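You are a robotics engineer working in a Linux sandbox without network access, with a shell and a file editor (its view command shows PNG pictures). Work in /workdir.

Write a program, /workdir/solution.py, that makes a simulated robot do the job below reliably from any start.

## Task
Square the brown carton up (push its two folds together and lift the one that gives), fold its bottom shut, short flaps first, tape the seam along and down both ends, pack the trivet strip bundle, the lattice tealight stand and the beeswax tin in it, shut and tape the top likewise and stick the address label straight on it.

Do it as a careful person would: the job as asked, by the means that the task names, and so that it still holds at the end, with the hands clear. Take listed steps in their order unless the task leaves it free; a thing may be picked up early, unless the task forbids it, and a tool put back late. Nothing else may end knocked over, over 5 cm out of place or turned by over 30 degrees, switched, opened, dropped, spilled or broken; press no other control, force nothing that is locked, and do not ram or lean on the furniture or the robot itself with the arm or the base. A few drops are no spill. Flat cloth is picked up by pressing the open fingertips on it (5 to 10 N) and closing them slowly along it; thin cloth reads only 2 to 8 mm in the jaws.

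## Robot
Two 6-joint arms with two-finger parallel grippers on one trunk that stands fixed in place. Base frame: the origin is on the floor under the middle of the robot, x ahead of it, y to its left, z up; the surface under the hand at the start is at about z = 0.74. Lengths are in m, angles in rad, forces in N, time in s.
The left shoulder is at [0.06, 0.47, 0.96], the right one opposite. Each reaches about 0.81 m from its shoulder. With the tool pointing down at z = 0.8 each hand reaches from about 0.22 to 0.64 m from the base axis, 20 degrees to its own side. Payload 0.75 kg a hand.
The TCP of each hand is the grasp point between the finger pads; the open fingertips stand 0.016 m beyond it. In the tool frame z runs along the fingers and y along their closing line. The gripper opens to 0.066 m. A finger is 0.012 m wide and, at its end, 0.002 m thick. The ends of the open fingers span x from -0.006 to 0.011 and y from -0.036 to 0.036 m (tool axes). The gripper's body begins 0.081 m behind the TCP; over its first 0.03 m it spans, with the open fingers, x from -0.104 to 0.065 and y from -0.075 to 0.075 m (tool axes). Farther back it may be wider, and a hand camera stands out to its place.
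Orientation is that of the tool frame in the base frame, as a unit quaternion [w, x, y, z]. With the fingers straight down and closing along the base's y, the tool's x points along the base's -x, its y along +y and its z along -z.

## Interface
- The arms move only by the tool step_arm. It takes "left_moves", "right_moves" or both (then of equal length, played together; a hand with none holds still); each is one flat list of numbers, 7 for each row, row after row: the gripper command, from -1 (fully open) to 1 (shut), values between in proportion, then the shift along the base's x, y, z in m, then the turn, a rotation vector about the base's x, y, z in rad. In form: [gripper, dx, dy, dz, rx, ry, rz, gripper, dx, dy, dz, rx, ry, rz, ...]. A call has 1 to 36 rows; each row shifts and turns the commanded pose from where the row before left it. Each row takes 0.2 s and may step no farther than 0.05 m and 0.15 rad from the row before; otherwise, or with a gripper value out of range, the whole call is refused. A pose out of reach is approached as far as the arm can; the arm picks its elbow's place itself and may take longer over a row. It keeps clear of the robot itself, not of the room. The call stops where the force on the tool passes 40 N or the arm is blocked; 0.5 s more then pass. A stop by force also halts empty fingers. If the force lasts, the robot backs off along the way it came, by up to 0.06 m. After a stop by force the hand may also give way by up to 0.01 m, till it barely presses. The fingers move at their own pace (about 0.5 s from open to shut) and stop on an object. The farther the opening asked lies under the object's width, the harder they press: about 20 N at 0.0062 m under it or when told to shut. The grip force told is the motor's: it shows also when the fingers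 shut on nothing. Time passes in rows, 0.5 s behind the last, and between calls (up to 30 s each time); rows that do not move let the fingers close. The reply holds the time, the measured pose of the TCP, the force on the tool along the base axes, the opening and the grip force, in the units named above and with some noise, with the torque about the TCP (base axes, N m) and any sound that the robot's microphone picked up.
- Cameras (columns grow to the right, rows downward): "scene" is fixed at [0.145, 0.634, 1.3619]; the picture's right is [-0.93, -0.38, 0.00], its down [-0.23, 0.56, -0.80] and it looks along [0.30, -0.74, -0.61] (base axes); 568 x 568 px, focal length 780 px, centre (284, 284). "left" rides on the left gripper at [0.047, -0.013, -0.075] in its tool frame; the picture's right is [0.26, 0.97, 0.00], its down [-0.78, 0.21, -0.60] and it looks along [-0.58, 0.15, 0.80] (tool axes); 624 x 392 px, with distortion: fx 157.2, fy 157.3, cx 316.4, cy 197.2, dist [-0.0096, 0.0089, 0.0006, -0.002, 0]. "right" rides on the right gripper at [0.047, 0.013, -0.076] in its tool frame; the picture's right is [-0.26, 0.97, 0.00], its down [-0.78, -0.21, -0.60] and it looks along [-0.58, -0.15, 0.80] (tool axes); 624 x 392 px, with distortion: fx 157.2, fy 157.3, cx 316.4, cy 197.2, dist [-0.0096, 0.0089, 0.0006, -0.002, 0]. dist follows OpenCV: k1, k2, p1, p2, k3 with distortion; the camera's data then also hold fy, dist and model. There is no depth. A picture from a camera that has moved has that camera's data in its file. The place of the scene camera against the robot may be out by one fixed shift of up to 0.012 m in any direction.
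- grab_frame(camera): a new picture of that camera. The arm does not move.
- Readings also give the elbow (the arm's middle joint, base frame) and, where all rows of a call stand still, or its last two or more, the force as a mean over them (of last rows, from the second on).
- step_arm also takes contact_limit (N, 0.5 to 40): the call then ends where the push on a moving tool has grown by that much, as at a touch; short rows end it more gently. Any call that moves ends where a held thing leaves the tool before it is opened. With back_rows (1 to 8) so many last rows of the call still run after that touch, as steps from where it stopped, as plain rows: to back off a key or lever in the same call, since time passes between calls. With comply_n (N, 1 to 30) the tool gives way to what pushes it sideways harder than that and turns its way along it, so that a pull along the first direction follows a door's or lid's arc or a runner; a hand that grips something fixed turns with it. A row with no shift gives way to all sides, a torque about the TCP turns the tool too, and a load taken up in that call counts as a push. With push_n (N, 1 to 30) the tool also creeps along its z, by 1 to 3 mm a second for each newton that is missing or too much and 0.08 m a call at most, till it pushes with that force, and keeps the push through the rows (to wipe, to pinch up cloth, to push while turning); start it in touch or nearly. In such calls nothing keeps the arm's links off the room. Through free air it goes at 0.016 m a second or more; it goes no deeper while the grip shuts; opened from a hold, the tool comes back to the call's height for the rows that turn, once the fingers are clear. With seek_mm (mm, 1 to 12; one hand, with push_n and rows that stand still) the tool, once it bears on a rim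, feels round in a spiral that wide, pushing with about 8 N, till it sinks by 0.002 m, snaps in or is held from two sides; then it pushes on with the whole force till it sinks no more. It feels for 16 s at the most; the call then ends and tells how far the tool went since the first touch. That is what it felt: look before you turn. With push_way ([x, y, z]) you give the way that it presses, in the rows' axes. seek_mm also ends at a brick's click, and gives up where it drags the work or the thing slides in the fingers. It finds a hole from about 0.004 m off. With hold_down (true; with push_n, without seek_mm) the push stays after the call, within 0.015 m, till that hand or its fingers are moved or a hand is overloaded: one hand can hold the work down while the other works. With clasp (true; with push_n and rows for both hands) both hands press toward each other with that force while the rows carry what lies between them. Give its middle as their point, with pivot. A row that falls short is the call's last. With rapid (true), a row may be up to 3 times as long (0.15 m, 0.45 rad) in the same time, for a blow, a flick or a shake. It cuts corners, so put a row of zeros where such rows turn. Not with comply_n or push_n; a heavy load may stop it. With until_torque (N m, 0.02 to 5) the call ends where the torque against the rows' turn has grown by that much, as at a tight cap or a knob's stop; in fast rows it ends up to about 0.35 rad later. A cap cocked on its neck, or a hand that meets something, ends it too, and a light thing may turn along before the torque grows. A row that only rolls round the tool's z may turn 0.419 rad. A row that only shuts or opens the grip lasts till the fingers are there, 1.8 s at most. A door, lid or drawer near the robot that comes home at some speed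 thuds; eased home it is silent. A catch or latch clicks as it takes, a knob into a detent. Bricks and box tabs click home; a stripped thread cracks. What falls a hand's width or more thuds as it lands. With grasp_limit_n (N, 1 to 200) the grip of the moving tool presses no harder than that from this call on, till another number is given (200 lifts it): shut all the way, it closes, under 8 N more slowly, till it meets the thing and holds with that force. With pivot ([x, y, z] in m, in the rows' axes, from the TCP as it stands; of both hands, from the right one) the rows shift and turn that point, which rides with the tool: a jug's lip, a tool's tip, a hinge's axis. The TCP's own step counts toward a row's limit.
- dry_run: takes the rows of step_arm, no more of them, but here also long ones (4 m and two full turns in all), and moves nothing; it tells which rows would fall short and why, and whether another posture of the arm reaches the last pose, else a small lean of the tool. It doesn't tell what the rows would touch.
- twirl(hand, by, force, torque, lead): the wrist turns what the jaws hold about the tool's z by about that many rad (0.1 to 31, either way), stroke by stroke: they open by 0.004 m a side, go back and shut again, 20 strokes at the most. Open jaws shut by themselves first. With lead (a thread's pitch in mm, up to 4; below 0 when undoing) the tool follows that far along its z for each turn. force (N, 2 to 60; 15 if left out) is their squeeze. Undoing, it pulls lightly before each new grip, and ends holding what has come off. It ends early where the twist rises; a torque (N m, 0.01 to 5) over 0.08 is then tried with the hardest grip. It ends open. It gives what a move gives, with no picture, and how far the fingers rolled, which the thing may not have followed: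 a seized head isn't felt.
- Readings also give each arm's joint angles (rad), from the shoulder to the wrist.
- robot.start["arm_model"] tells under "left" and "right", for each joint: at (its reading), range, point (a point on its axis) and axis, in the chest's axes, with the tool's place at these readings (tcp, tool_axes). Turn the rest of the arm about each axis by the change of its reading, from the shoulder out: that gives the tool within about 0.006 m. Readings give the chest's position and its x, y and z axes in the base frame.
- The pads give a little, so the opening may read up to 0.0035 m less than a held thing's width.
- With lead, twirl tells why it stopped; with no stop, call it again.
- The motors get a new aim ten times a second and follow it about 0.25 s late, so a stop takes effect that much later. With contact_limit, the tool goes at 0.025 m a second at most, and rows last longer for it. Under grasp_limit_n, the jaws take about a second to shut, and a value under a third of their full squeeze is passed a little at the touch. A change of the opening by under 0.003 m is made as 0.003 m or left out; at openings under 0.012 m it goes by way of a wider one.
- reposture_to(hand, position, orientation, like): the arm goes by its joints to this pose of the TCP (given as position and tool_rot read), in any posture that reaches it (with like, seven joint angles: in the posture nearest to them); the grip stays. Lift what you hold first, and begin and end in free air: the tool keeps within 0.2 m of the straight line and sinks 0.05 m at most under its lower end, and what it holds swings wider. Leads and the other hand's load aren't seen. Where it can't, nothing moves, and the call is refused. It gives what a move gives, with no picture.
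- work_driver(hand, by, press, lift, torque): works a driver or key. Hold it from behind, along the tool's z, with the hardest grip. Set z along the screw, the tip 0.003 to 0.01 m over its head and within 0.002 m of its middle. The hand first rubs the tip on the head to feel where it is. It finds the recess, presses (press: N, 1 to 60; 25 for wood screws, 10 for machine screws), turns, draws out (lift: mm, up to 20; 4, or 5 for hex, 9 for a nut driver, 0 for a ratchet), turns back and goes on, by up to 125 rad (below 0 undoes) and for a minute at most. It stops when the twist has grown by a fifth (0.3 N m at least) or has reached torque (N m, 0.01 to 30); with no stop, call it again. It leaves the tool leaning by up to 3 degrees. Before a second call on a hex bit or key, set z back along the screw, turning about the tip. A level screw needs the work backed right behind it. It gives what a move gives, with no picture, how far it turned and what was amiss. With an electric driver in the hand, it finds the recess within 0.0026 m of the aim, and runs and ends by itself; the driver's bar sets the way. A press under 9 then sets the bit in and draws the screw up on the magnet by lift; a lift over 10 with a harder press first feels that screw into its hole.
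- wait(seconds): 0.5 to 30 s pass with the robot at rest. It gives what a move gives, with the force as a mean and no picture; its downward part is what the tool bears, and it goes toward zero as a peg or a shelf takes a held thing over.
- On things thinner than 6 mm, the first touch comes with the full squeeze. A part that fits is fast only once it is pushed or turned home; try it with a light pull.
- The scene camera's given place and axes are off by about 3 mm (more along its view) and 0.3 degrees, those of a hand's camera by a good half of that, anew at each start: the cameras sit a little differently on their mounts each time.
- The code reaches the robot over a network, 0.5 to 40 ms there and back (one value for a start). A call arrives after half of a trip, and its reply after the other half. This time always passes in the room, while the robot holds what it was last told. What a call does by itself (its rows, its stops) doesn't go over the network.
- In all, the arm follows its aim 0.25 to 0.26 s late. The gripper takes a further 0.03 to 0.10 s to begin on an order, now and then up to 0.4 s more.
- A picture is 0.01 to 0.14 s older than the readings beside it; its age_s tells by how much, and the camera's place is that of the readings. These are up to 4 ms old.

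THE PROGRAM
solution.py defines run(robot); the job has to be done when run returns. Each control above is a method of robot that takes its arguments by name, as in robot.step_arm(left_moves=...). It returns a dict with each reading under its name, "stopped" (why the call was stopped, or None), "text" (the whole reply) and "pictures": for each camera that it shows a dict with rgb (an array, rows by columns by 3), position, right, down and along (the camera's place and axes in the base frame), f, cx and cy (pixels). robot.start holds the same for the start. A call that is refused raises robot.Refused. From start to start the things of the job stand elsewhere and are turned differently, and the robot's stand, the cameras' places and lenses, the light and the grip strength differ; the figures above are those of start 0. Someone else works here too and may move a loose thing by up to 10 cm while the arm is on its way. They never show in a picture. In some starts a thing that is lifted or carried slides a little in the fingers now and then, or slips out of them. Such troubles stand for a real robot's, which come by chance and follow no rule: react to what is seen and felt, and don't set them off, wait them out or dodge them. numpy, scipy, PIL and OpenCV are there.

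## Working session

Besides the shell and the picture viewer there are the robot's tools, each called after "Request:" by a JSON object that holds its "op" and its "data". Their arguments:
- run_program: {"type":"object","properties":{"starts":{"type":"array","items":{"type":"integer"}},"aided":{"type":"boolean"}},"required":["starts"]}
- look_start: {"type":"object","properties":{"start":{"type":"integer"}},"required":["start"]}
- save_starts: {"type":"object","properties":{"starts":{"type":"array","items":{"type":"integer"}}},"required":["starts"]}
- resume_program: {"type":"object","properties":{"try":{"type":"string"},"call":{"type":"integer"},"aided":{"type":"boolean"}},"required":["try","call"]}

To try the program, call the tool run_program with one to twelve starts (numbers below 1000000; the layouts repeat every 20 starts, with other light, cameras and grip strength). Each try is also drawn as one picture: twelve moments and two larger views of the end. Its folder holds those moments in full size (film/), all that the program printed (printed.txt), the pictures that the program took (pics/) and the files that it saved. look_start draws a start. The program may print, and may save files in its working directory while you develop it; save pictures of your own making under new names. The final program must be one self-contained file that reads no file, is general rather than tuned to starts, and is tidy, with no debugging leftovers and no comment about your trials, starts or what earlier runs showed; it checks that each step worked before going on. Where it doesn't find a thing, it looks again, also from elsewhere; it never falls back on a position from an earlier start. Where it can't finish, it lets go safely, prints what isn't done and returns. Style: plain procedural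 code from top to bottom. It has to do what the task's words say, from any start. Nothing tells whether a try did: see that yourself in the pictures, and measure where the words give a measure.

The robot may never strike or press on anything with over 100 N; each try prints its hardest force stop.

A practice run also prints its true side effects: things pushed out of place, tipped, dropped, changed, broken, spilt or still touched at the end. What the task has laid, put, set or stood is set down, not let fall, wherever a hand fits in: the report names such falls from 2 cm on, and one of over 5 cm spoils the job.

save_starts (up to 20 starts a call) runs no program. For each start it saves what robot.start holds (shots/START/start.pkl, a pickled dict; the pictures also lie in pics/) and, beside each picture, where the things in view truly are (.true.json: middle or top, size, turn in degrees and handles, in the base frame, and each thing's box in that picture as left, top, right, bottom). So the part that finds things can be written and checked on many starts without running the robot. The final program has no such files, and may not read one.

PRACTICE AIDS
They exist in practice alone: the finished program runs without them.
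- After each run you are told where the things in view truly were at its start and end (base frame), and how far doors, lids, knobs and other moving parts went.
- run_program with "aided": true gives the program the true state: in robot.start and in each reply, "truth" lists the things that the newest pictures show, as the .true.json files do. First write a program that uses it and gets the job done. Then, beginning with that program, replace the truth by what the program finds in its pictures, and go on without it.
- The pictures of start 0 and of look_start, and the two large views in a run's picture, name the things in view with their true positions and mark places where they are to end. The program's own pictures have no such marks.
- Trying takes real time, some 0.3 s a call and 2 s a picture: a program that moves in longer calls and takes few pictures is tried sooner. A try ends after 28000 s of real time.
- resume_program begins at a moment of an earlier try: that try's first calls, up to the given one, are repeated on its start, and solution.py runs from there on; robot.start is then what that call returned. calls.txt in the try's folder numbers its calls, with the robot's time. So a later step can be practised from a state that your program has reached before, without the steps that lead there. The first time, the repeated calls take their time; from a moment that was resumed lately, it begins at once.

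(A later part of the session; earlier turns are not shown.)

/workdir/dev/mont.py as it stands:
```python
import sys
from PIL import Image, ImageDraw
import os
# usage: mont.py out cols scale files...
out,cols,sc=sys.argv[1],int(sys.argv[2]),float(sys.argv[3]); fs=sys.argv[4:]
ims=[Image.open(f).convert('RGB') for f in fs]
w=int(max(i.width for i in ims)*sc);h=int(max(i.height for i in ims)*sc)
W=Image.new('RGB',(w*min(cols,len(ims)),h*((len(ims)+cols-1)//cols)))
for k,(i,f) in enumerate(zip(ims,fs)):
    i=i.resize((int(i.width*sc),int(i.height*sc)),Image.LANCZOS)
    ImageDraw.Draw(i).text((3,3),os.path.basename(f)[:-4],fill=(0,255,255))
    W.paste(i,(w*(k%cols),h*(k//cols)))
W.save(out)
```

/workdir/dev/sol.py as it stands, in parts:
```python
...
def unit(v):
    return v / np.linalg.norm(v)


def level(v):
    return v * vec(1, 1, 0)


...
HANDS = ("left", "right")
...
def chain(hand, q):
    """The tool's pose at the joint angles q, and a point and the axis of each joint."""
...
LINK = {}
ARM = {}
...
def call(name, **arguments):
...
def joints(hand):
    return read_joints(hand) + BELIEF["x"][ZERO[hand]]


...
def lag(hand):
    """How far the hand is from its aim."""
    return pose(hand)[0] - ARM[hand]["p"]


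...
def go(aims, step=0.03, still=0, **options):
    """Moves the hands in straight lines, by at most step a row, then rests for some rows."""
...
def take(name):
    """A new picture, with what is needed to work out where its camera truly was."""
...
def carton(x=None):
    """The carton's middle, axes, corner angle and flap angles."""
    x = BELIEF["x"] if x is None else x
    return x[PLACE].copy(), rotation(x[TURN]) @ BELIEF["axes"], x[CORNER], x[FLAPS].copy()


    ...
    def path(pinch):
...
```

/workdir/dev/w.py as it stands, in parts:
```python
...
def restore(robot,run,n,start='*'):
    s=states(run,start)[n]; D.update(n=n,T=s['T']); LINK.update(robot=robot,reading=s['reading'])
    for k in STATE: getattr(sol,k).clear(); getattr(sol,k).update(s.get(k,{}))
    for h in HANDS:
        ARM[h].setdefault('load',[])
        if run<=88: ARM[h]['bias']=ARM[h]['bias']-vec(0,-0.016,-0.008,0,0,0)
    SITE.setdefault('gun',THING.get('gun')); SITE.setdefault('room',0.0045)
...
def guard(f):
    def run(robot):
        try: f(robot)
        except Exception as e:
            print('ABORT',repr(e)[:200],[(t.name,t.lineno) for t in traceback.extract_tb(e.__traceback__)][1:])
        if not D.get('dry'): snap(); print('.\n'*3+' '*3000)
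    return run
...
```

View /tmp/m.png

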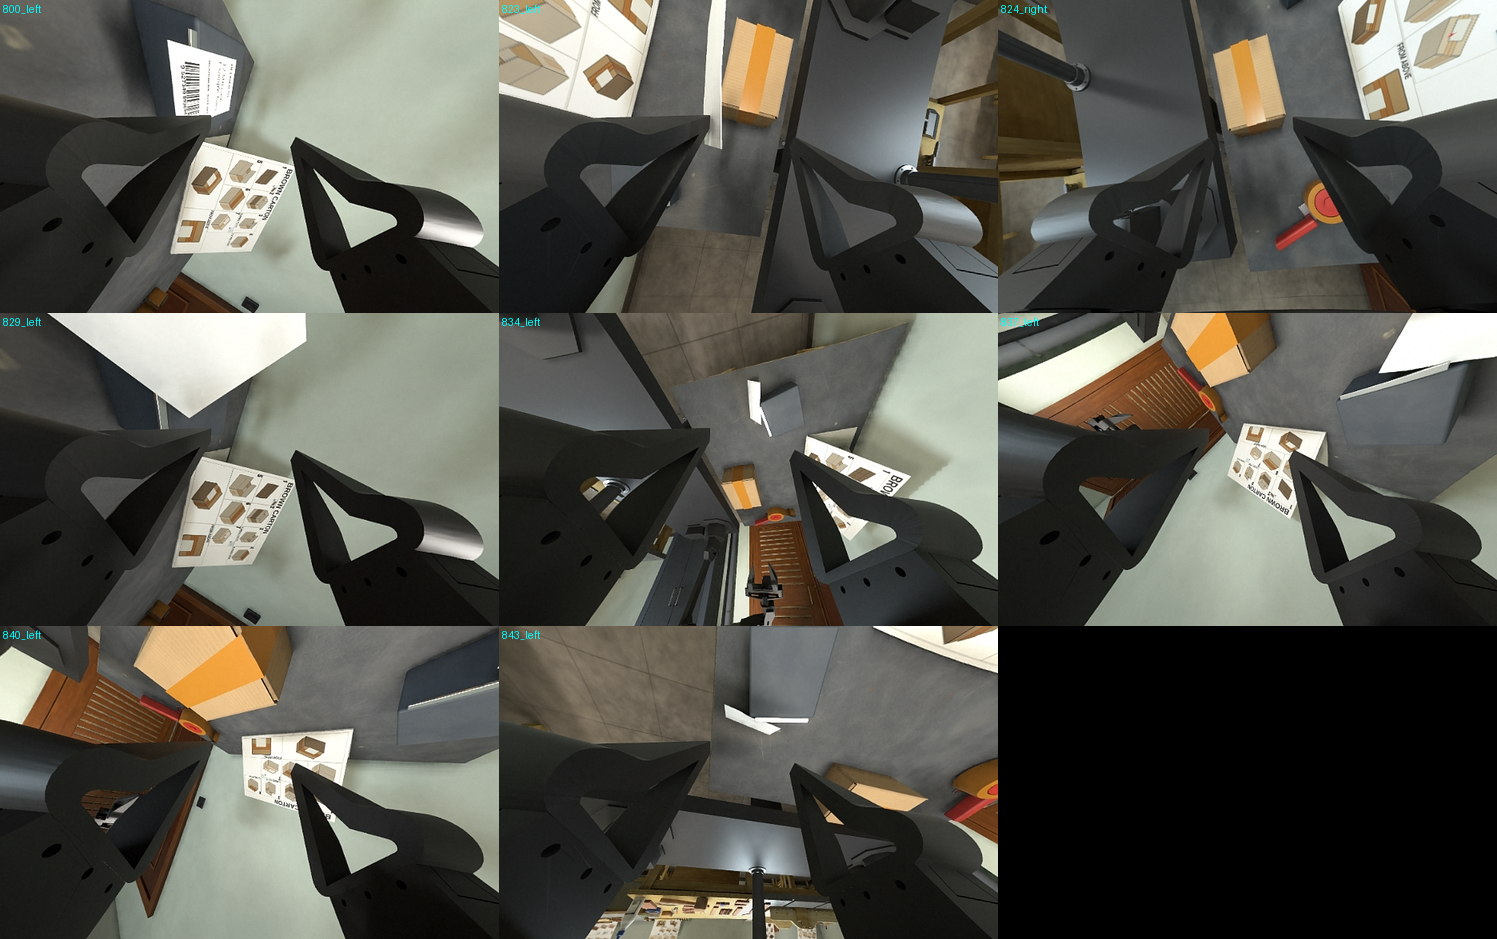

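```bash
cd /workdir; cat > solution.py <<'E'
import sys; sys.path.insert(0,'/workdir/dev')
from w import *
def tell(t): print('   P',t,[((lag(h)*1000).round(1).tolist(),np.round(LINK['reading'][h+'_force']).astype(int).tolist()) for h in HANDS],LINK['reading']['left_grip_force'],LINK['reading']['left_finger_gap'])
def main(robot):
    restore(robot,133,112,'84'); u=unit(level(carton()[1][:,0])); tell(0); take('left'); take('scene')
    l,r=ARM['left']['p'],ARM['right']['p']; print(LINK['reading']['left_elbow'],l,chain('left',joints('left'))[2].round(3).tolist())
    try:
      for k in range(0,9):
        f=10+k*0.5
        go({'left':(l,None,None,f*u-1.5*Z),'right':(r+0.0015*k*Z,None,None,-f*u)},still=3*(k==0),**({'grasp_limit_n':10} if k==0 else {})); tell(k)
      go({'left':(l,None,None,f*u-1.5*Z),'right':(r+0.012*Z,None,None,-f*u)},still=3); tell(9)
    except RuntimeError: print(LINK['reading']['text'][-600:])
    take('left'); take('right')
run=guard(main)
E
```

```text
(no output)
```

Request:
{"op": "resume_program", "data": {"try": "133_start84", "call": 112, "aided": true}}

```text
start 84: the program ran to its end; ended at 223 s after 5 calls; force stops 1, the hardest at 40 N; side effects: order carton is still touched; picture: runs/135_start84/film.png
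truly, at the start (base frame, m): brown carton middle [0.401, -0.321, 0.742], turned -113.0 degrees; trivet strip bundle middle [0.422, -0.046, 0.749], turned -63.0 degrees; brown carton inside top [0.36, -0.303, 0.813], turned -113.0 degrees; lattice tealight stand middle [0.557, -0.211, 0.76], turned -149.0 degrees; beeswax tin middle [0.335, 0.112, 0.75], turned 38.0 degrees; address label middle [0.606, 0.041, 0.815], turned -67.0 degrees; brown carton back wall middle [0.347, -0.449, 0.751], turned to 178.0 degrees (shut 90.0, open 0.0); brown carton back top flap middle [0.426, -0.483, 0.751], turned to 0.0 degrees (shut 90.0, open 0.0); brown carton left wall middle [0.415, -0.288, 0.748], turned to 2.0 degrees (shut 90.0, open 0.0); brown carton front top flap middle [0.481, -0.354, 0.742], turned to 0.0 degrees (shut 90.0, open 0.0); brown carton right wall middle [0.333, -0.482, 0.744], turned to 2.0 degrees (shut 90.0, open 0.0); brown carton left top flap middle [0.491, -0.32, 0.748], turned to 0.0 degrees (shut 90.0, open 0.0); brown carton back bottom flap middle [0.267, -0.416, 0.751], turned to 0.0 degrees (shut 90.0, open 0.0); brown carton right top flap middle [0.409, -0.514, 0.744], turned to -0.0 degrees (shut 90.0, open 0.0); brown carton front bottom flap middle [0.322, -0.287, 0.742], turned to 0.0 degrees (shut 90.0, open 0.0); brown carton left bottom flap middle [0.339, -0.256, 0.748], turned to 0.0 degrees (shut 90.0, open 0.0)
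truly, at the end (base frame, m): brown carton middle [0.325, -0.117, 0.742], turned -92.0 degrees; trivet strip bundle middle [0.48, 0.009, 0.749], turned -45.0 degrees; brown carton inside top [0.281, -0.115, 0.814], turned -92.0 degrees; lattice tealight stand middle [0.509, 0.096, 0.76], turned -48.0 degrees; beeswax tin middle [0.335, 0.112, 0.75], turned 38.0 degrees; address label middle [0.606, 0.041, 0.815], turned -67.0 degrees; brown carton left wall middle [0.327, -0.082, 0.748], turned to 2.0 degrees (shut 90.0, open 0.0); brown carton right wall middle [0.318, -0.292, 0.744], turned to 2.0 degrees (shut 90.0, open 0.0); brown carton left top flap middle [0.409, -0.085, 0.748], turned to -0.0 degrees (shut 90.0, open 0.0); brown carton right bottom flap middle [0.236, -0.289, 0.744], turned to -0.0 degrees (shut 90.0, open 0.0); brown carton back wall middle [0.32, -0.257, 0.751], turned to 178.0 degrees (shut 90.0, open 0.0); brown carton left bottom flap middle [0.244, -0.079, 0.749], turned to -0.8 degrees (shut 90.0, open 0.0); brown carton front top flap middle [0.412, -0.121, 0.742], turned to 0.0 degrees (shut 90.0, open 0.0); brown carton back bottom flap middle [0.233, -0.253, 0.75], turned to 0.1 degrees (shut 90.0, open 0.0); brown carton back top flap middle [0.406, -0.26, 0.751], turned to 0.0 degrees (shut 90.0, open 0.0); brown carton front bottom flap middle [0.239, -0.114, 0.742], turned to 0.7 degrees (shut 90.0, open 0.0)
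truly, parts that move: brown carton back wall turns from 90 (shut) to 0 (open) degrees: 178 at the start, 178 to 178 on the way, 178 at the end; brown carton back top flap turns from 90 (shut) to 0 (open) degrees: 0 at the start, 0 to 0 on the way, 0 at the end; brown carton left wall turns from 90 (shut) to 0 (open) degrees: 2 at the start, 2 to 2 on the way, 2 at the end; brown carton front top flap turns from 90 (shut) to 0 (open) degrees: 0 at the start, 0 to 0 on the way, 0 at the end; brown carton right wall turns from 90 (shut) to 0 (open) degrees: 2 at the start, 2 to 2 on the way, 2 at the end; brown carton left top flap turns from 90 (shut) to 0 (open) degrees: 0 at the start, 0 to 0 on the way, -0 at the end; brown carton back bottom flap turns from 90 (shut) to 0 (open) degrees: 0 at the start, 0 to 0.1 on the way, 0.1 at the end; brown carton right top flap turns from 90 (shut) to 0 (open) degrees: -0 at the start, -0 to -0 on the way, -0 at the end
```

```bash
cd /workdir; grep -v "^\.$" runs/135_start84/printed.txt | sed 's/np.float64//g' | cut -c1-250 | grep -v "^ *[-0-9.,]* *$" | head -26; cd runs/135_start84/pics; python3 /workdir/dev/mont.py /tmp/m.png 2 1 $(ls *.png | head -2)
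```

```text
   P 0 [([1.8, 2.5, -1.5], [-5, 21, 7]), ([-4.2, -1.2, -2.0], [1, -16, 0])] 14.6 0.0
[0.2161, 0.275, 1.1371] [ 0.3349 -0.0024  0.7552] [[0.06, 0.47, 0.96], [0.06, 0.47, 0.96], [0.217, 0.276, 1.137], [0.3, 0.173, 0.987], [0.342, 0.122, 0.912], [0.339, 0.061, 0.833]]
   STOP 115 step_arm stopped in row 4 (left hand): the force on the tool passed its limit at 40 N (the readings are from after the stop); the commanded pose is now the measured one []
 [-0.06, 0.03, -0.12]
right_finger_gap: 0.0
right_grip_force: 16.7
right_joint angles: [-0.155, 0.428, 0.0, 2.47, 1.346, 0.738, -1.29]
right_elbow: [0.2372, -0.4982, 1.2079]
left joints allow a turn about the tool's z of: [2.967, -3.142]
right joints allow a turn about the tool's z of: [4.363, -1.745]
chest position: [-0.0, 0.0001, 0.96]
chest axes: [[1.0, 0.0, 0.0], [0.0, 1.0, 0.0], [0.0, 0.0, 1.0]]
stops so far: 1, the hardest at 40 N
stopped in row 4 (left hand): the force on the tool passed its limit at 40 N (the readings are from after the stop); the commanded pose is now the measured one
```

View /tmp/m.png

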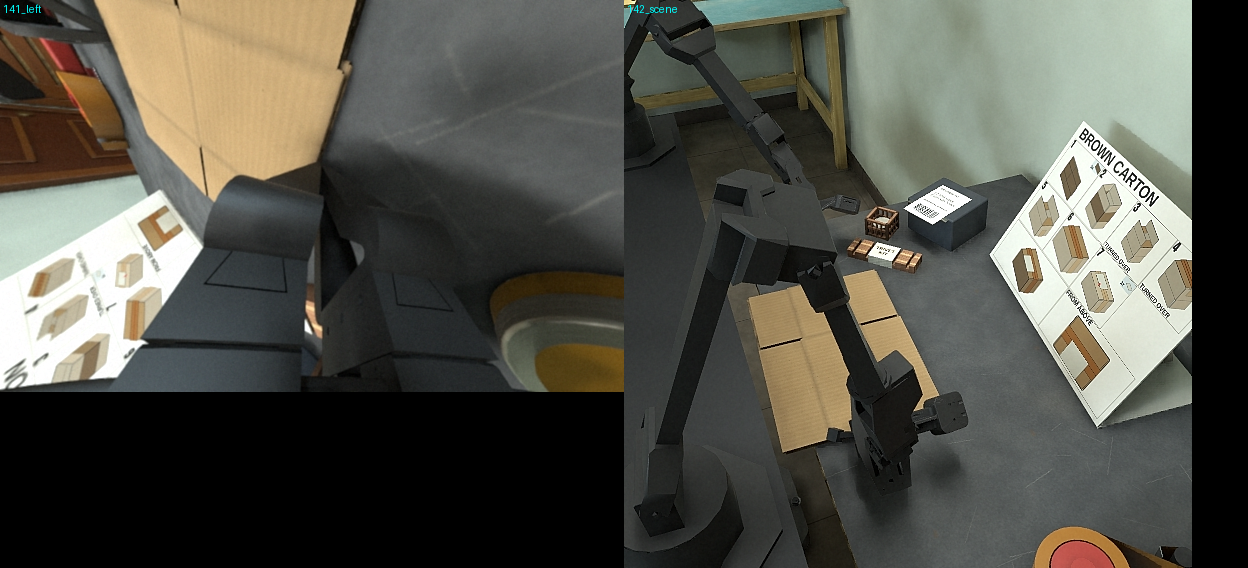

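```bash
cd /workdir; cat > solution.py <<'E'
import sys; sys.path.insert(0,'/workdir/dev')
from w import *
def F(h): return np.round(LINK['reading'][h+'_force']).astype(int).tolist()
def main(robot):
    restore(robot,133,112,'84'); u=unit(level(carton()[1][:,0]))
    l,r=ARM['left']['p'],ARM['right']['p']; Rl,Rr=ARM['left']['R'],ARM['right']['R']
    for i in range(4):
        call('wait',seconds=0.5); print('wait',F('left'),F('right'),LINK['reading'].get('stopped'))
    for i in range(4):
        r_=call('grab_frame',camera='left'); print('pic',r_.get('left_force'))
    for f,dz,dn in ((6,0,1.5),(10,0.001,0),(14,0.001,0),(10,0,1.5),(10,-0.001,1.5),(10,-0.001,5)):
        o=[]
        try:
            for k in range(4):
                go({'left':(l+dz*Z,Rl,None,f*u-dn*Z),'right':(r,Rr,None,-f*u)},still=4); o.append((F('left'),F('right')[1],round(lag('left')[2]*1000,1)))
        except RuntimeError:
            o.append('STOP'); go({'left':(l-0.02*u,Rl),'right':(r+0.01*u,Rr)},free=False); go({'left':(l,Rl),'right':(r,Rr)},step=0.004,free=False)
        print(f,dz,dn,o)
run=guard(main)
E
```

```text
(no output)
```

Request:
{"op": "resume_program", "data": {"try": "133_start84", "call": 112, "aided": true}}

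```text
start 84: the program ran to its end; ended at 262 s after 32 calls; force stops 0; side effects: order carton is still touched; order carton right is still touched; picture: runs/136_start84/film.png
truly, at the start (base frame, m): brown carton middle [0.401, -0.321, 0.742], turned -113.0 degrees; trivet strip bundle middle [0.422, -0.046, 0.749], turned -63.0 degrees; brown carton inside top [0.36, -0.303, 0.813], turned -113.0 degrees; lattice tealight stand middle [0.557, -0.211, 0.76], turned -149.0 degrees; beeswax tin middle [0.335, 0.112, 0.75], turned 38.0 degrees; address label middle [0.606, 0.041, 0.815], turned -67.0 degrees; brown carton back wall middle [0.347, -0.449, 0.751], turned to 178.0 degrees (shut 90.0, open 0.0); brown carton back top flap middle [0.426, -0.483, 0.751], turned to 0.0 degrees (shut 90.0, open 0.0); brown carton left wall middle [0.415, -0.288, 0.748], turned to 2.0 degrees (shut 90.0, open 0.0); brown carton front top flap middle [0.481, -0.354, 0.742], turned to 0.0 degrees (shut 90.0, open 0.0); brown carton right wall middle [0.333, -0.482, 0.744], turned to 2.0 degrees (shut 90.0, open 0.0); brown carton left top flap middle [0.491, -0.32, 0.748], turned to 0.0 degrees (shut 90.0, open 0.0); brown carton back bottom flap middle [0.267, -0.416, 0.751], turned to 0.0 degrees (shut 90.0, open 0.0); brown carton right top flap middle [0.409, -0.514, 0.744], turned to -0.0 degrees (shut 90.0, open 0.0); brown carton front bottom flap middle [0.322, -0.287, 0.742], turned to 0.0 degrees (shut 90.0, open 0.0); brown carton left bottom flap middle [0.339, -0.256, 0.748], turned to 0.0 degrees (shut 90.0, open 0.0)
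truly, at the end (base frame, m): brown carton middle [0.328, -0.119, 0.742], turned -93.0 degrees; trivet strip bundle middle [0.48, 0.009, 0.749], turned -45.0 degrees; brown carton inside top [0.283, -0.117, 0.814], turned -93.0 degrees; lattice tealight stand middle [0.509, 0.096, 0.76], turned -48.0 degrees; beeswax tin middle [0.335, 0.112, 0.75], turned 38.0 degrees; address label middle [0.606, 0.041, 0.815], turned -67.0 degrees; brown carton left wall middle [0.329, -0.084, 0.748], turned to 2.0 degrees (shut 90.0, open 0.0); brown carton right wall middle [0.32, -0.294, 0.745], turned to 2.0 degrees (shut 90.0, open 0.0); brown carton left top flap middle [0.412, -0.088, 0.748], turned to -0.0 degrees (shut 90.0, open 0.0); brown carton right bottom flap middle [0.237, -0.29, 0.745], turned to -0.0 degrees (shut 90.0, open 0.0); brown carton back wall middle [0.321, -0.259, 0.751], turned to 178.0 degrees (shut 90.0, open 0.0); brown carton left bottom flap middle [0.247, -0.08, 0.749], turned to -0.7 degrees (shut 90.0, open 0.0); brown carton back bottom flap middle [0.235, -0.255, 0.751], turned to 0.1 degrees (shut 90.0, open 0.0); brown carton front top flap middle [0.414, -0.123, 0.742], turned to 0.0 degrees (shut 90.0, open 0.0); brown carton front bottom flap middle [0.242, -0.115, 0.742], turned to 0.8 degrees (shut 90.0, open 0.0); brown carton back top flap middle [0.408, -0.263, 0.751], turned to -0.0 degrees (shut 90.0, open 0.0)
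truly, parts that move: brown carton back wall turns from 90 (shut) to 0 (open) degrees: 178 at the start, 178 to 178 on the way, 178 at the end; brown carton back top flap turns from 90 (shut) to 0 (open) degrees: 0 at the start, 0 to 0 on the way, -0 at the end; brown carton left wall turns from 90 (shut) to 0 (open) degrees: 2 at the start, 2 to 2 on the way, 2 at the end; brown carton front top flap turns from 90 (shut) to 0 (open) degrees: 0 at the start, 0 to 0 on the way, 0 at the end; brown carton right wall turns from 90 (shut) to 0 (open) degrees: 2 at the start, 2 to 2 on the way, 2 at the end; brown carton left top flap turns from 90 (shut) to 0 (open) degrees: 0 at the start, 0 to 0 on the way, -0 at the end; brown carton back bottom flap turns from 90 (shut) to 0 (open) degrees: 0 at the start, 0 to 0.1 on the way, 0.1 at the end; brown carton right top flap turns from 90 (shut) to 0 (open) degrees: -0 at the start, -0 to -0 on the way, -0 at the end
```

```bash
cd /workdir; grep -v "^\.$" runs/136_start84/printed.txt | sed 's/np.float64//g' | cut -c1-190 | head -24
```

```text
wait [-1, 17, 7] [1, -14, 0] None
wait [-1, 18, 7] [3, -16, 0] None
wait [-2, 19, 8] [1, -16, 0] None
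wait [-2, 20, 8] [2, -15, 0] None
pic None
pic None
pic None
pic None
6 0 1.5 [([-2, 14, 10], -11, (-1.5)), ([-2, 13, 9], -11, (-1.5)), ([-2, 14, 8], -10, (-1.5)), ([-1, 15, 9], -12, (-1.5))]
10 0.001 0 [([0, 15, -2], -15, (-2.5)), ([1, 15, -2], -15, (-2.5)), ([1, 16, -2], -16, (-2.4)), ([0, 15, -2], -15, (-2.4))]
14 0.001 0 [([2, 17, 0], -20, (-1.2)), ([3, 18, 2], -18, (-1.1)), ([3, 18, 0], -19, (-1.1)), ([2, 17, 0], -19, (-1.0))]
10 0 1.5 [([0, 18, 9], -15, (-1.5)), ([0, 17, 9], -14, (-1.5)), ([-1, 17, 8], -14, (-1.5)), ([-1, 17, 9], -14, (-1.5))]
10 -0.001 1.5 [([-1, 18, 9], -15, (-0.5)), ([-1, 18, 9], -15, (-0.5)), ([-1, 18, 8], -16, (-0.5)), ([0, 19, 9], -16, (-0.6))]
10 -0.001 5 [([-2, 20, 13], -15, (-0.6)), ([-1, 19, 12], -16, (-0.5)), ([-1, 18, 13], -15, (-0.5)), ([-2, 19, 12], -15, (-0.5))]
                                                                                                                                                                                              
```

```bash
cd /workdir; cat dev/src/f_carton.py
```

```text
# ---------------------------------------------------------------- erecting the carton

SITE = {"room": 0.0045}
USUAL_SPOT = vec(0.32, -0.17, 0)
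ON_FLAPS = TABLE + HINGE[0] + FLAP
ON_BOTTOM = TABLE + LID
CLASP_GAP, CLASP_SHIFT, CLASP_FORCE = 0.032, 0.048, 11


def outward(R, hand):
    """The direction out of that end of the carton which is nearer to a hand."""
    return R[:, 0] * np.sign(R[1, 0]) * SIDE[hand]


def fold_tool(R, hand):
    return frame(-cos(38) * Z - sin(38) * outward(R, hand), -X)


def clasp_aim(hand, p, R, grip, back=0.0, force=0.0):
    """Open fingertips on an end wall. The grip is (place, camera's side, lean) in the carton's axes."""
    out, side = outward(R, hand), R @ grip[1]
    lean = grip[2] + np.clip(np.degrees(SIDE[hand] * side[1]), -8, 8)
    return *touching(p + R @ grip[0] + (END + back) * out, -out, side, lean), CLASP_GAP, -force * out


def away(R):
    """The level direction across the carton, away from the robot."""
    return unit(np.cross(outward(R, "left"), Z))


def roll_path(p, R, rising, end, offset, camera, lean=0):
    """The carton's poses, each with its grip, as it is lifted, rolled a quarter and set down."""
    turn = wrap(90 - heading(R[:, 0]), 180)
    path = [(p, R, (offset @ R, camera @ R, 0))]
    for t in np.linspace(0, 1, 16):
        axes = about(Z, t * turn) @ about(np.cross(rising, Z), 90 * t) @ R
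        path.append((level(p + t * (end - p)) + 0.9 * Z, axes, (offset @ R, camera @ R, t * lean)))
    return path + [(end, *path[-1][1:])]


def onto_flaps(p, R, corner, spot):
    middle = level(p + CLASP_SHIFT / np.tan(np.radians(corner)) * R[:, 0]) + (TABLE + FLANK) * Z
    return roll_path(middle, R, -R[:, 2], spot + ON_FLAPS * Z, CLASP_SHIFT * Z, R[:, 2])


def onto_side(p, R, _, spot):
    return roll_path(p, R, away(R), spot + (TABLE + FLANK) * Z, CLASP_SHIFT * away(R), -Z)


def onto_bottom(p, R, _, spot):
    return roll_path(p, R, R[:, 2], spot + ON_BOTTOM * Z, CLASP_SHIFT * Z + 0.033 * R[:, 2], -R[:, 2], -12)


def drag_path(hand, p, R, goal, turn, alone=False):
    """The aims of fingertips that press on the flat carton as it slides to a goal and turns."""
    left = compass(90 + np.clip(wrap(heading(R[:, 0]) - 90, 180), -20, 20))
    spot, side, gap = NIL, np.cross(Z, left), OPEN
    if not alone:
        spot = (0.155 if hand == "left" else -0.085) * left
        spot -= np.clip(0.28 - (p + spot)[0], -0.035, 0.04) * side
        spot, side, gap = R @ np.clip(spot @ R, (-0.16, 0, -0.09), (0.16, 0, 0.09)), SIDE[hand] * left, 0.03
    return [(*touching(level(p + t * (goal - p)) + about(Z, t * turn) @ spot + (TABLE + 0.009) * Z,
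                       -Z, about(Z, t * turn) @ side, 14 if hand == "left" else 0), gap) for t in np.linspace(0, 1, 15)]


def plan_site():
    """Chooses where to open and to work the carton; gives the boxes that must then be free."""
    p, R, _, _ = carton()
    fixed = obstacles("carton", *GOODS)
    goods = [outline(body(name, *THING[name])) for name in GOODS]

    def clasps(*steps):
        return [(hand, *clasp_aim(hand, *step, back)[:2])
                for step in steps for hand in HANDS for back in (0, 0.02)]

    def opening_needs(place, turn):
        axes = lying(90 * np.sign(R[1, 0]) + turn)
        poses = clasps(onto_flaps(place - WIDTH / 2 * axes[:, 0], axes, 90, place)[0])
        poses += [(hand, *tip_at(place + TABLE * Z + far * outward(axes, hand), fold_tool(axes, hand)))
                  for hand in HANDS for far in (0.175, 0.195)]
        poses.append(("left", *drag_path("left", place, R, place + vec(0.01, -0.01, 0), 0)[-1][:2]))
        bent = place - 0.12 * axes[:, 0] + (TABLE + 0.053) * Z
        there = place + p[2] * Z
        slid = [blend(a, b, t) for a, b in (((p, R), (there, R)), ((there, R), (there, axes)), ((p, R), (there, axes)))
                for t in (0.5, 1)]
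        return poses, [*zip(*carton_boxes(bent, axes, 135, np.zeros(8)))] + [
            (*step, vec(LENGTH + WIDTH, 0.01, 2 * (HINGE[0] + FLAP)) / 2) for step in slid]

    def working_needs(place, _):
        first = onto_side(place + ON_FLAPS * Z, frame(-Z, Y), 90, place)
        second = onto_bottom(*first[-1][:2], 90, place)
        sizes = [(yaw, vec(2 * END + 0.03, 2 * FLANK + 0.01, 0.1)) for yaw in range(0, 180, 20)]
        sizes.append((90, vec(2 * END + 0.01, 2 * (HINGE[0] + FLAP) + 0.01, 0.1)))
        return clasps(first[0], first[-1], second[0], second[-1]), [
            box for spot in (place, USUAL_SPOT) for yaw, size in sizes
            for box in moved([block(NIL, size)], spot + TABLE * Z, about(Z, yaw))]

    def best(needs, usual, shifts, turns):
        rated = []
        for x, y, turn in itertools.product((0.32, 0.31), usual + shifts, turns):
            poses, boxes = needs(vec(x, y, 0), turn)
            room = min(hand_room(*aim, fixed) if postures(hand, *aim) else -1 for hand, *aim in poses)
            boxes += [box for _, *aim in poses for box in moved(hand_boxes(CLASP_GAP), *aim)]
            in_the_way = sum(clearance(points, as_boxes(boxes)) < 0.005 for points in goods)
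            cost = (400 * max(0.006 - room, 0) + 0.8 * in_the_way
                    + 12 * abs(y - usual) + 30 * (0.32 - x) + 0.15 * abs(turn))
            rated.append((cost, (vec(x, y, 0), turn), boxes))
        return min(rated, key=lambda r: r[0])[1:]

    (SITE["spot"], _), working = best(working_needs, USUAL_SPOT[1], np.arange(-0.01, 0.07, 0.01), [0])
    SITE["flat"], unfolding = best(opening_needs, -0.21, np.arange(-0.04, 0.17, 0.02), (0, -8))
    return as_boxes(working + unfolding)


def drag():
    """Slides the flat carton under the fingertips to where it is to be opened; turning it takes both hands."""
    goal, slant = SITE["flat"]
    for attempt in range(8):
        p, R, _, _ = carton()
        turn = np.clip(wrap(90 + slant - heading(R[:, 0]), 180), -32, 32)
        if np.abs(level(p) - goal).max() < 0.008 + 0.001 * attempt and abs(turn) < 3 + min(attempt, 5):
            return
        paths = both(drag_path, p, R, goal, turn)
        if abs(turn) < 3 or best_posture("left", paths["left"])[0] < 0:
            paths, turn = {"right": drag_path("right", p, R, goal, 0, alone=True)}, 0
            go_home("left")
        reach({hand: [(*overhead(hand, *aims[0][:2]), OPEN)] + aims for hand, aims in paths.items()})
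        look(*paths, slide=0.003)
        if np.linalg.norm(carton()[0] - p) > 0.01:
            continue
        go({hand: (aims[0][0] + 0.015 * Z, *aims[0][1:]) for hand, aims in paths.items()})
        go({hand: (*aims[0], -3 * Z) for hand, aims in paths.items()}, step=0.006, free=False)
        felt = {hand: lag(hand) * Z for hand in paths}
        play({hand: [(point + felt[hand], *rest, -8 * Z) for point, *rest in aims[:1] + aims]
              for hand, aims in paths.items()}, free=False)
        went = level(np.mean([lag(hand) for hand in paths], axis=0))
        shift(dict.fromkeys(paths, 0.01 * Z), step=0.006, free=False)
        go({hand: (*overhead(hand, *aims[-1][:2]), OPEN) for hand, aims in paths.items()})
        expect(goal + went + p[2] * Z, about(Z, turn) @ R)
        look(*paths, slide=0.012, yaw=5)
    raise RuntimeError("the flat carton would not slide into place")


def open_folds():
    """Pushes the two folds together, lifts the one that gives and bends it well past square."""
    def beside(hand, back, z, push=NIL):
        return *tip_at(level(carton()[0]) + (0.175 + back) * outward(carton()[1], hand) + z * Z, tools[hand]), 0, push

    def squeeze(back, force, lift=0.0):
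        return {anchor: beside(anchor, back, height[anchor], force * u - 1.5 * Z),
                lifter: beside(lifter, back - 0.002, height[lifter] + lift, -force * u)}

    def arc(angle):
        return start + WIDTH * ((cos(angle) - cos(7)) * u + (sin(angle) - sin(7)) * Z)

    def pressed(angle, force, up=0.0):
        """The jaws are ajar, so that the upper finger alone bears on the fold."""
        return arc(angle) + 0.007 * (cos(38) * u - sin(38) * Z) + up * Z, None, 0.014, -u - force * Z

    drag()
    p, R, _, _ = carton()
    u = unit(level(R[:, 0]))
    anchor, lifter = HANDS if u[1] < 0 else HANDS[::-1]
    tools = {hand: fold_tool(R, hand) for hand in HANDS}
    reach({hand: [(*beside(hand, 0.04, TABLE + 0.13)[:2], OPEN), beside(hand, 0, TABLE)] for hand in HANDS})
    look(slide=0.002, yaw=0.5)
    if np.linalg.norm(carton()[0] - p) > 0.015:
        raise RuntimeError("the flat carton has been moved")
    go(both(beside, 0.018, TABLE + 0.045))
    settle(*HANDS, within=0.002)
    for up in (0.034, 0.022, 0.011):
        go(both(beside, 0.018, TABLE + up))
    go({hand: beside(hand, 0.015, TABLE - 0.0025 - lag(hand)[2], -2.5 * Z) for hand in HANDS}, step=0.005, free=False)
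    touch = {hand: fingertips(hand)[2] for hand in HANDS}
    height = {anchor: touch[anchor] + 0.001, lifter: touch[lifter] + 0.006}
    for _ in range(7):
        go(both(beside, 0.016, TABLE + 0.02), step=0.01, free=False)
        go(squeeze(0.016, 0), step=0.005, free=False)
        go(squeeze(0.001, 2), step=0.004, free=False)
        too_high = {anchor: max(fingertips(anchor)[2] - touch[anchor] - 0.001, 0),
                    lifter: fingertips(lifter)[2] - touch[lifter] - 0.006}
        print('   height',[(h,((fingertips(h)[2]-touch[h])*1000).round(1),round(touch[h],4),LINK['reading'][h+'_force'][2]) for h in HANDS])
        if max(map(abs, too_high.values())) < 0.0009:
            break
        height = {hand: height[hand] - 0.8 * too_high[hand] for hand in HANDS}
    for force, lift in ((10, 0), (14, 0.012)):
        go(squeeze(0.001, force, lift), step=0.004, still=2 * (lift > 0))
        print('   fold',force,[(h,((fingertips(h)[2]-touch[h])*1000).round(1),((pose(h)[0]-ARM[h]['p'])@u*1000).round(1)) for h in HANDS])
    base, start = pose(anchor)[0], pose(lifter)[0]
    if (base - ARM[anchor]["p"] - start + ARM[lifter]["p"]) @ u > 0.02:
        raise RuntimeError("the fingers slid off the fold")
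    for angle, force in ((12, 10), (20, 7), (35, 5), (50, 4), (65, 3), (80, 3)):
        push = force * unit(arc(angle) - base)
        go({anchor: (base, None, None, push - 4 * Z), lifter: (arc(angle), None, None, -push)}, step=0.008)
        print('   arc',angle,[(h,((pose(h)[0]-ARM[h]['p'])*1000).round(0)) for h in HANDS])
    go({lifter: pressed(80, 2)}, still=1)
    go({lifter: pressed(87, 7)}, step=0.008)
    print('   seat',(lag(lifter)*1000).round(),LINK['reading'][lifter+'_force'])
    felt = np.clip(lag(lifter)[2] - 0.002, 0, 0.006)
    go({anchor: (base - 0.03 * u + 0.03 * Z,), lifter: pressed(97, 7, felt)}, step=0.012)
    go({anchor: (base - 0.12 * u + 0.2 * Z, None, OPEN)})
    play({lifter: [pressed(angle, np.interp(angle, (100, 120), (7, 4)), felt) for angle in range(99, 136, 3)]})
    print('   bent',(lag(lifter)*1000).round(),LINK['reading'][lifter+'_force'])
    call("wait", seconds=3)
    play({lifter: [(arc(angle) + (0.015 + felt) * Z, None, 0) for angle in range(130, 74, -5)]}, free=False)
    go({lifter: (ARM[lifter]["p"] + 0.06 * u + 0.08 * Z, None, OPEN)}, step=0.02)
    expect(level(p) - (WIDTH / 2 + 0.01) * u + (TABLE + CARD + WIDTH / 2) * Z, corner=86)
    look(unless=(p, R, 2), slide=0.01, yaw=3, corner=5, rise=0.001, flaps=dict.fromkeys(range(8), 1))


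def roll_over(plan, top):
    """Clasps the carton by its ends and rolls it as a plan says, so that its top faces the given way."""
    def aims(step, back=0.0, force=0.0, up=0.0):
        return {hand: clasp_aim(hand, step[0] + up * Z, *step[1:], back + felt[hand], force) for hand in HANDS}

    if carton()[1][:, 2] @ top > 0.7:
        return
    felt = dict.fromkeys(HANDS, 0)
    path = plan(*carton()[:3], SITE["spot"])
    reach({hand: [(*aims(path[0], 0.07, up=0.1)[hand][:2], OPEN)] + [aims(step)[hand] for step in path]
           for hand in HANDS})
    go({hand: (*aim[:2], OPEN) for hand, aim in aims(path[0], 0.06, up=0.05).items()})
    look(slide=0.002, yaw=0.5, corner=0.5)
    path = plan(*carton()[:3], SITE["spot"])
    go(aims(path[0], 0.025, up=0.03))
    go(aims(path[0], 0.02))
    settle(*HANDS, within=0.002)
    go(aims(path[0], -0.008), step=0.006, free=False)
    felt = {hand: (pose(hand)[0] - ARM[hand]["p"]) @ outward(path[0][1], hand) - 0.008 for hand in HANDS}
    print('   felt',felt)
    go(aims(path[0], force=CLASP_FORCE))
    go(aims(path[1], force=CLASP_FORCE), step=0.015)
    play({hand: [aims(step, force=CLASP_FORCE)[hand] for step in path[2:-1]] for hand in HANDS})
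    print('   held',[(h,((pose(h)[0]-ARM[h]['p'])*1000).round(0)) for h in HANDS])
    before = carton()
    expect(*path[-1][:2])
    go(aims(path[-1], force=CLASP_FORCE, up=0.015), step=0.015)
    go(aims(path[-1], force=CLASP_FORCE, up=-0.003), step=0.005)
    go(aims(path[-1], 0.02), step=0.01, free=False)
    go(aims(path[-1], 0.025, up=0.03))
    go({hand: (*aim[:2], OPEN) for hand, aim in aims(path[-1], 0.08, up=0.1).items()})
    look(unless=before, slide=0.008, yaw=3, corner=4, rise=0.001, flaps=dict.fromkeys(range(8), 1.5))
```

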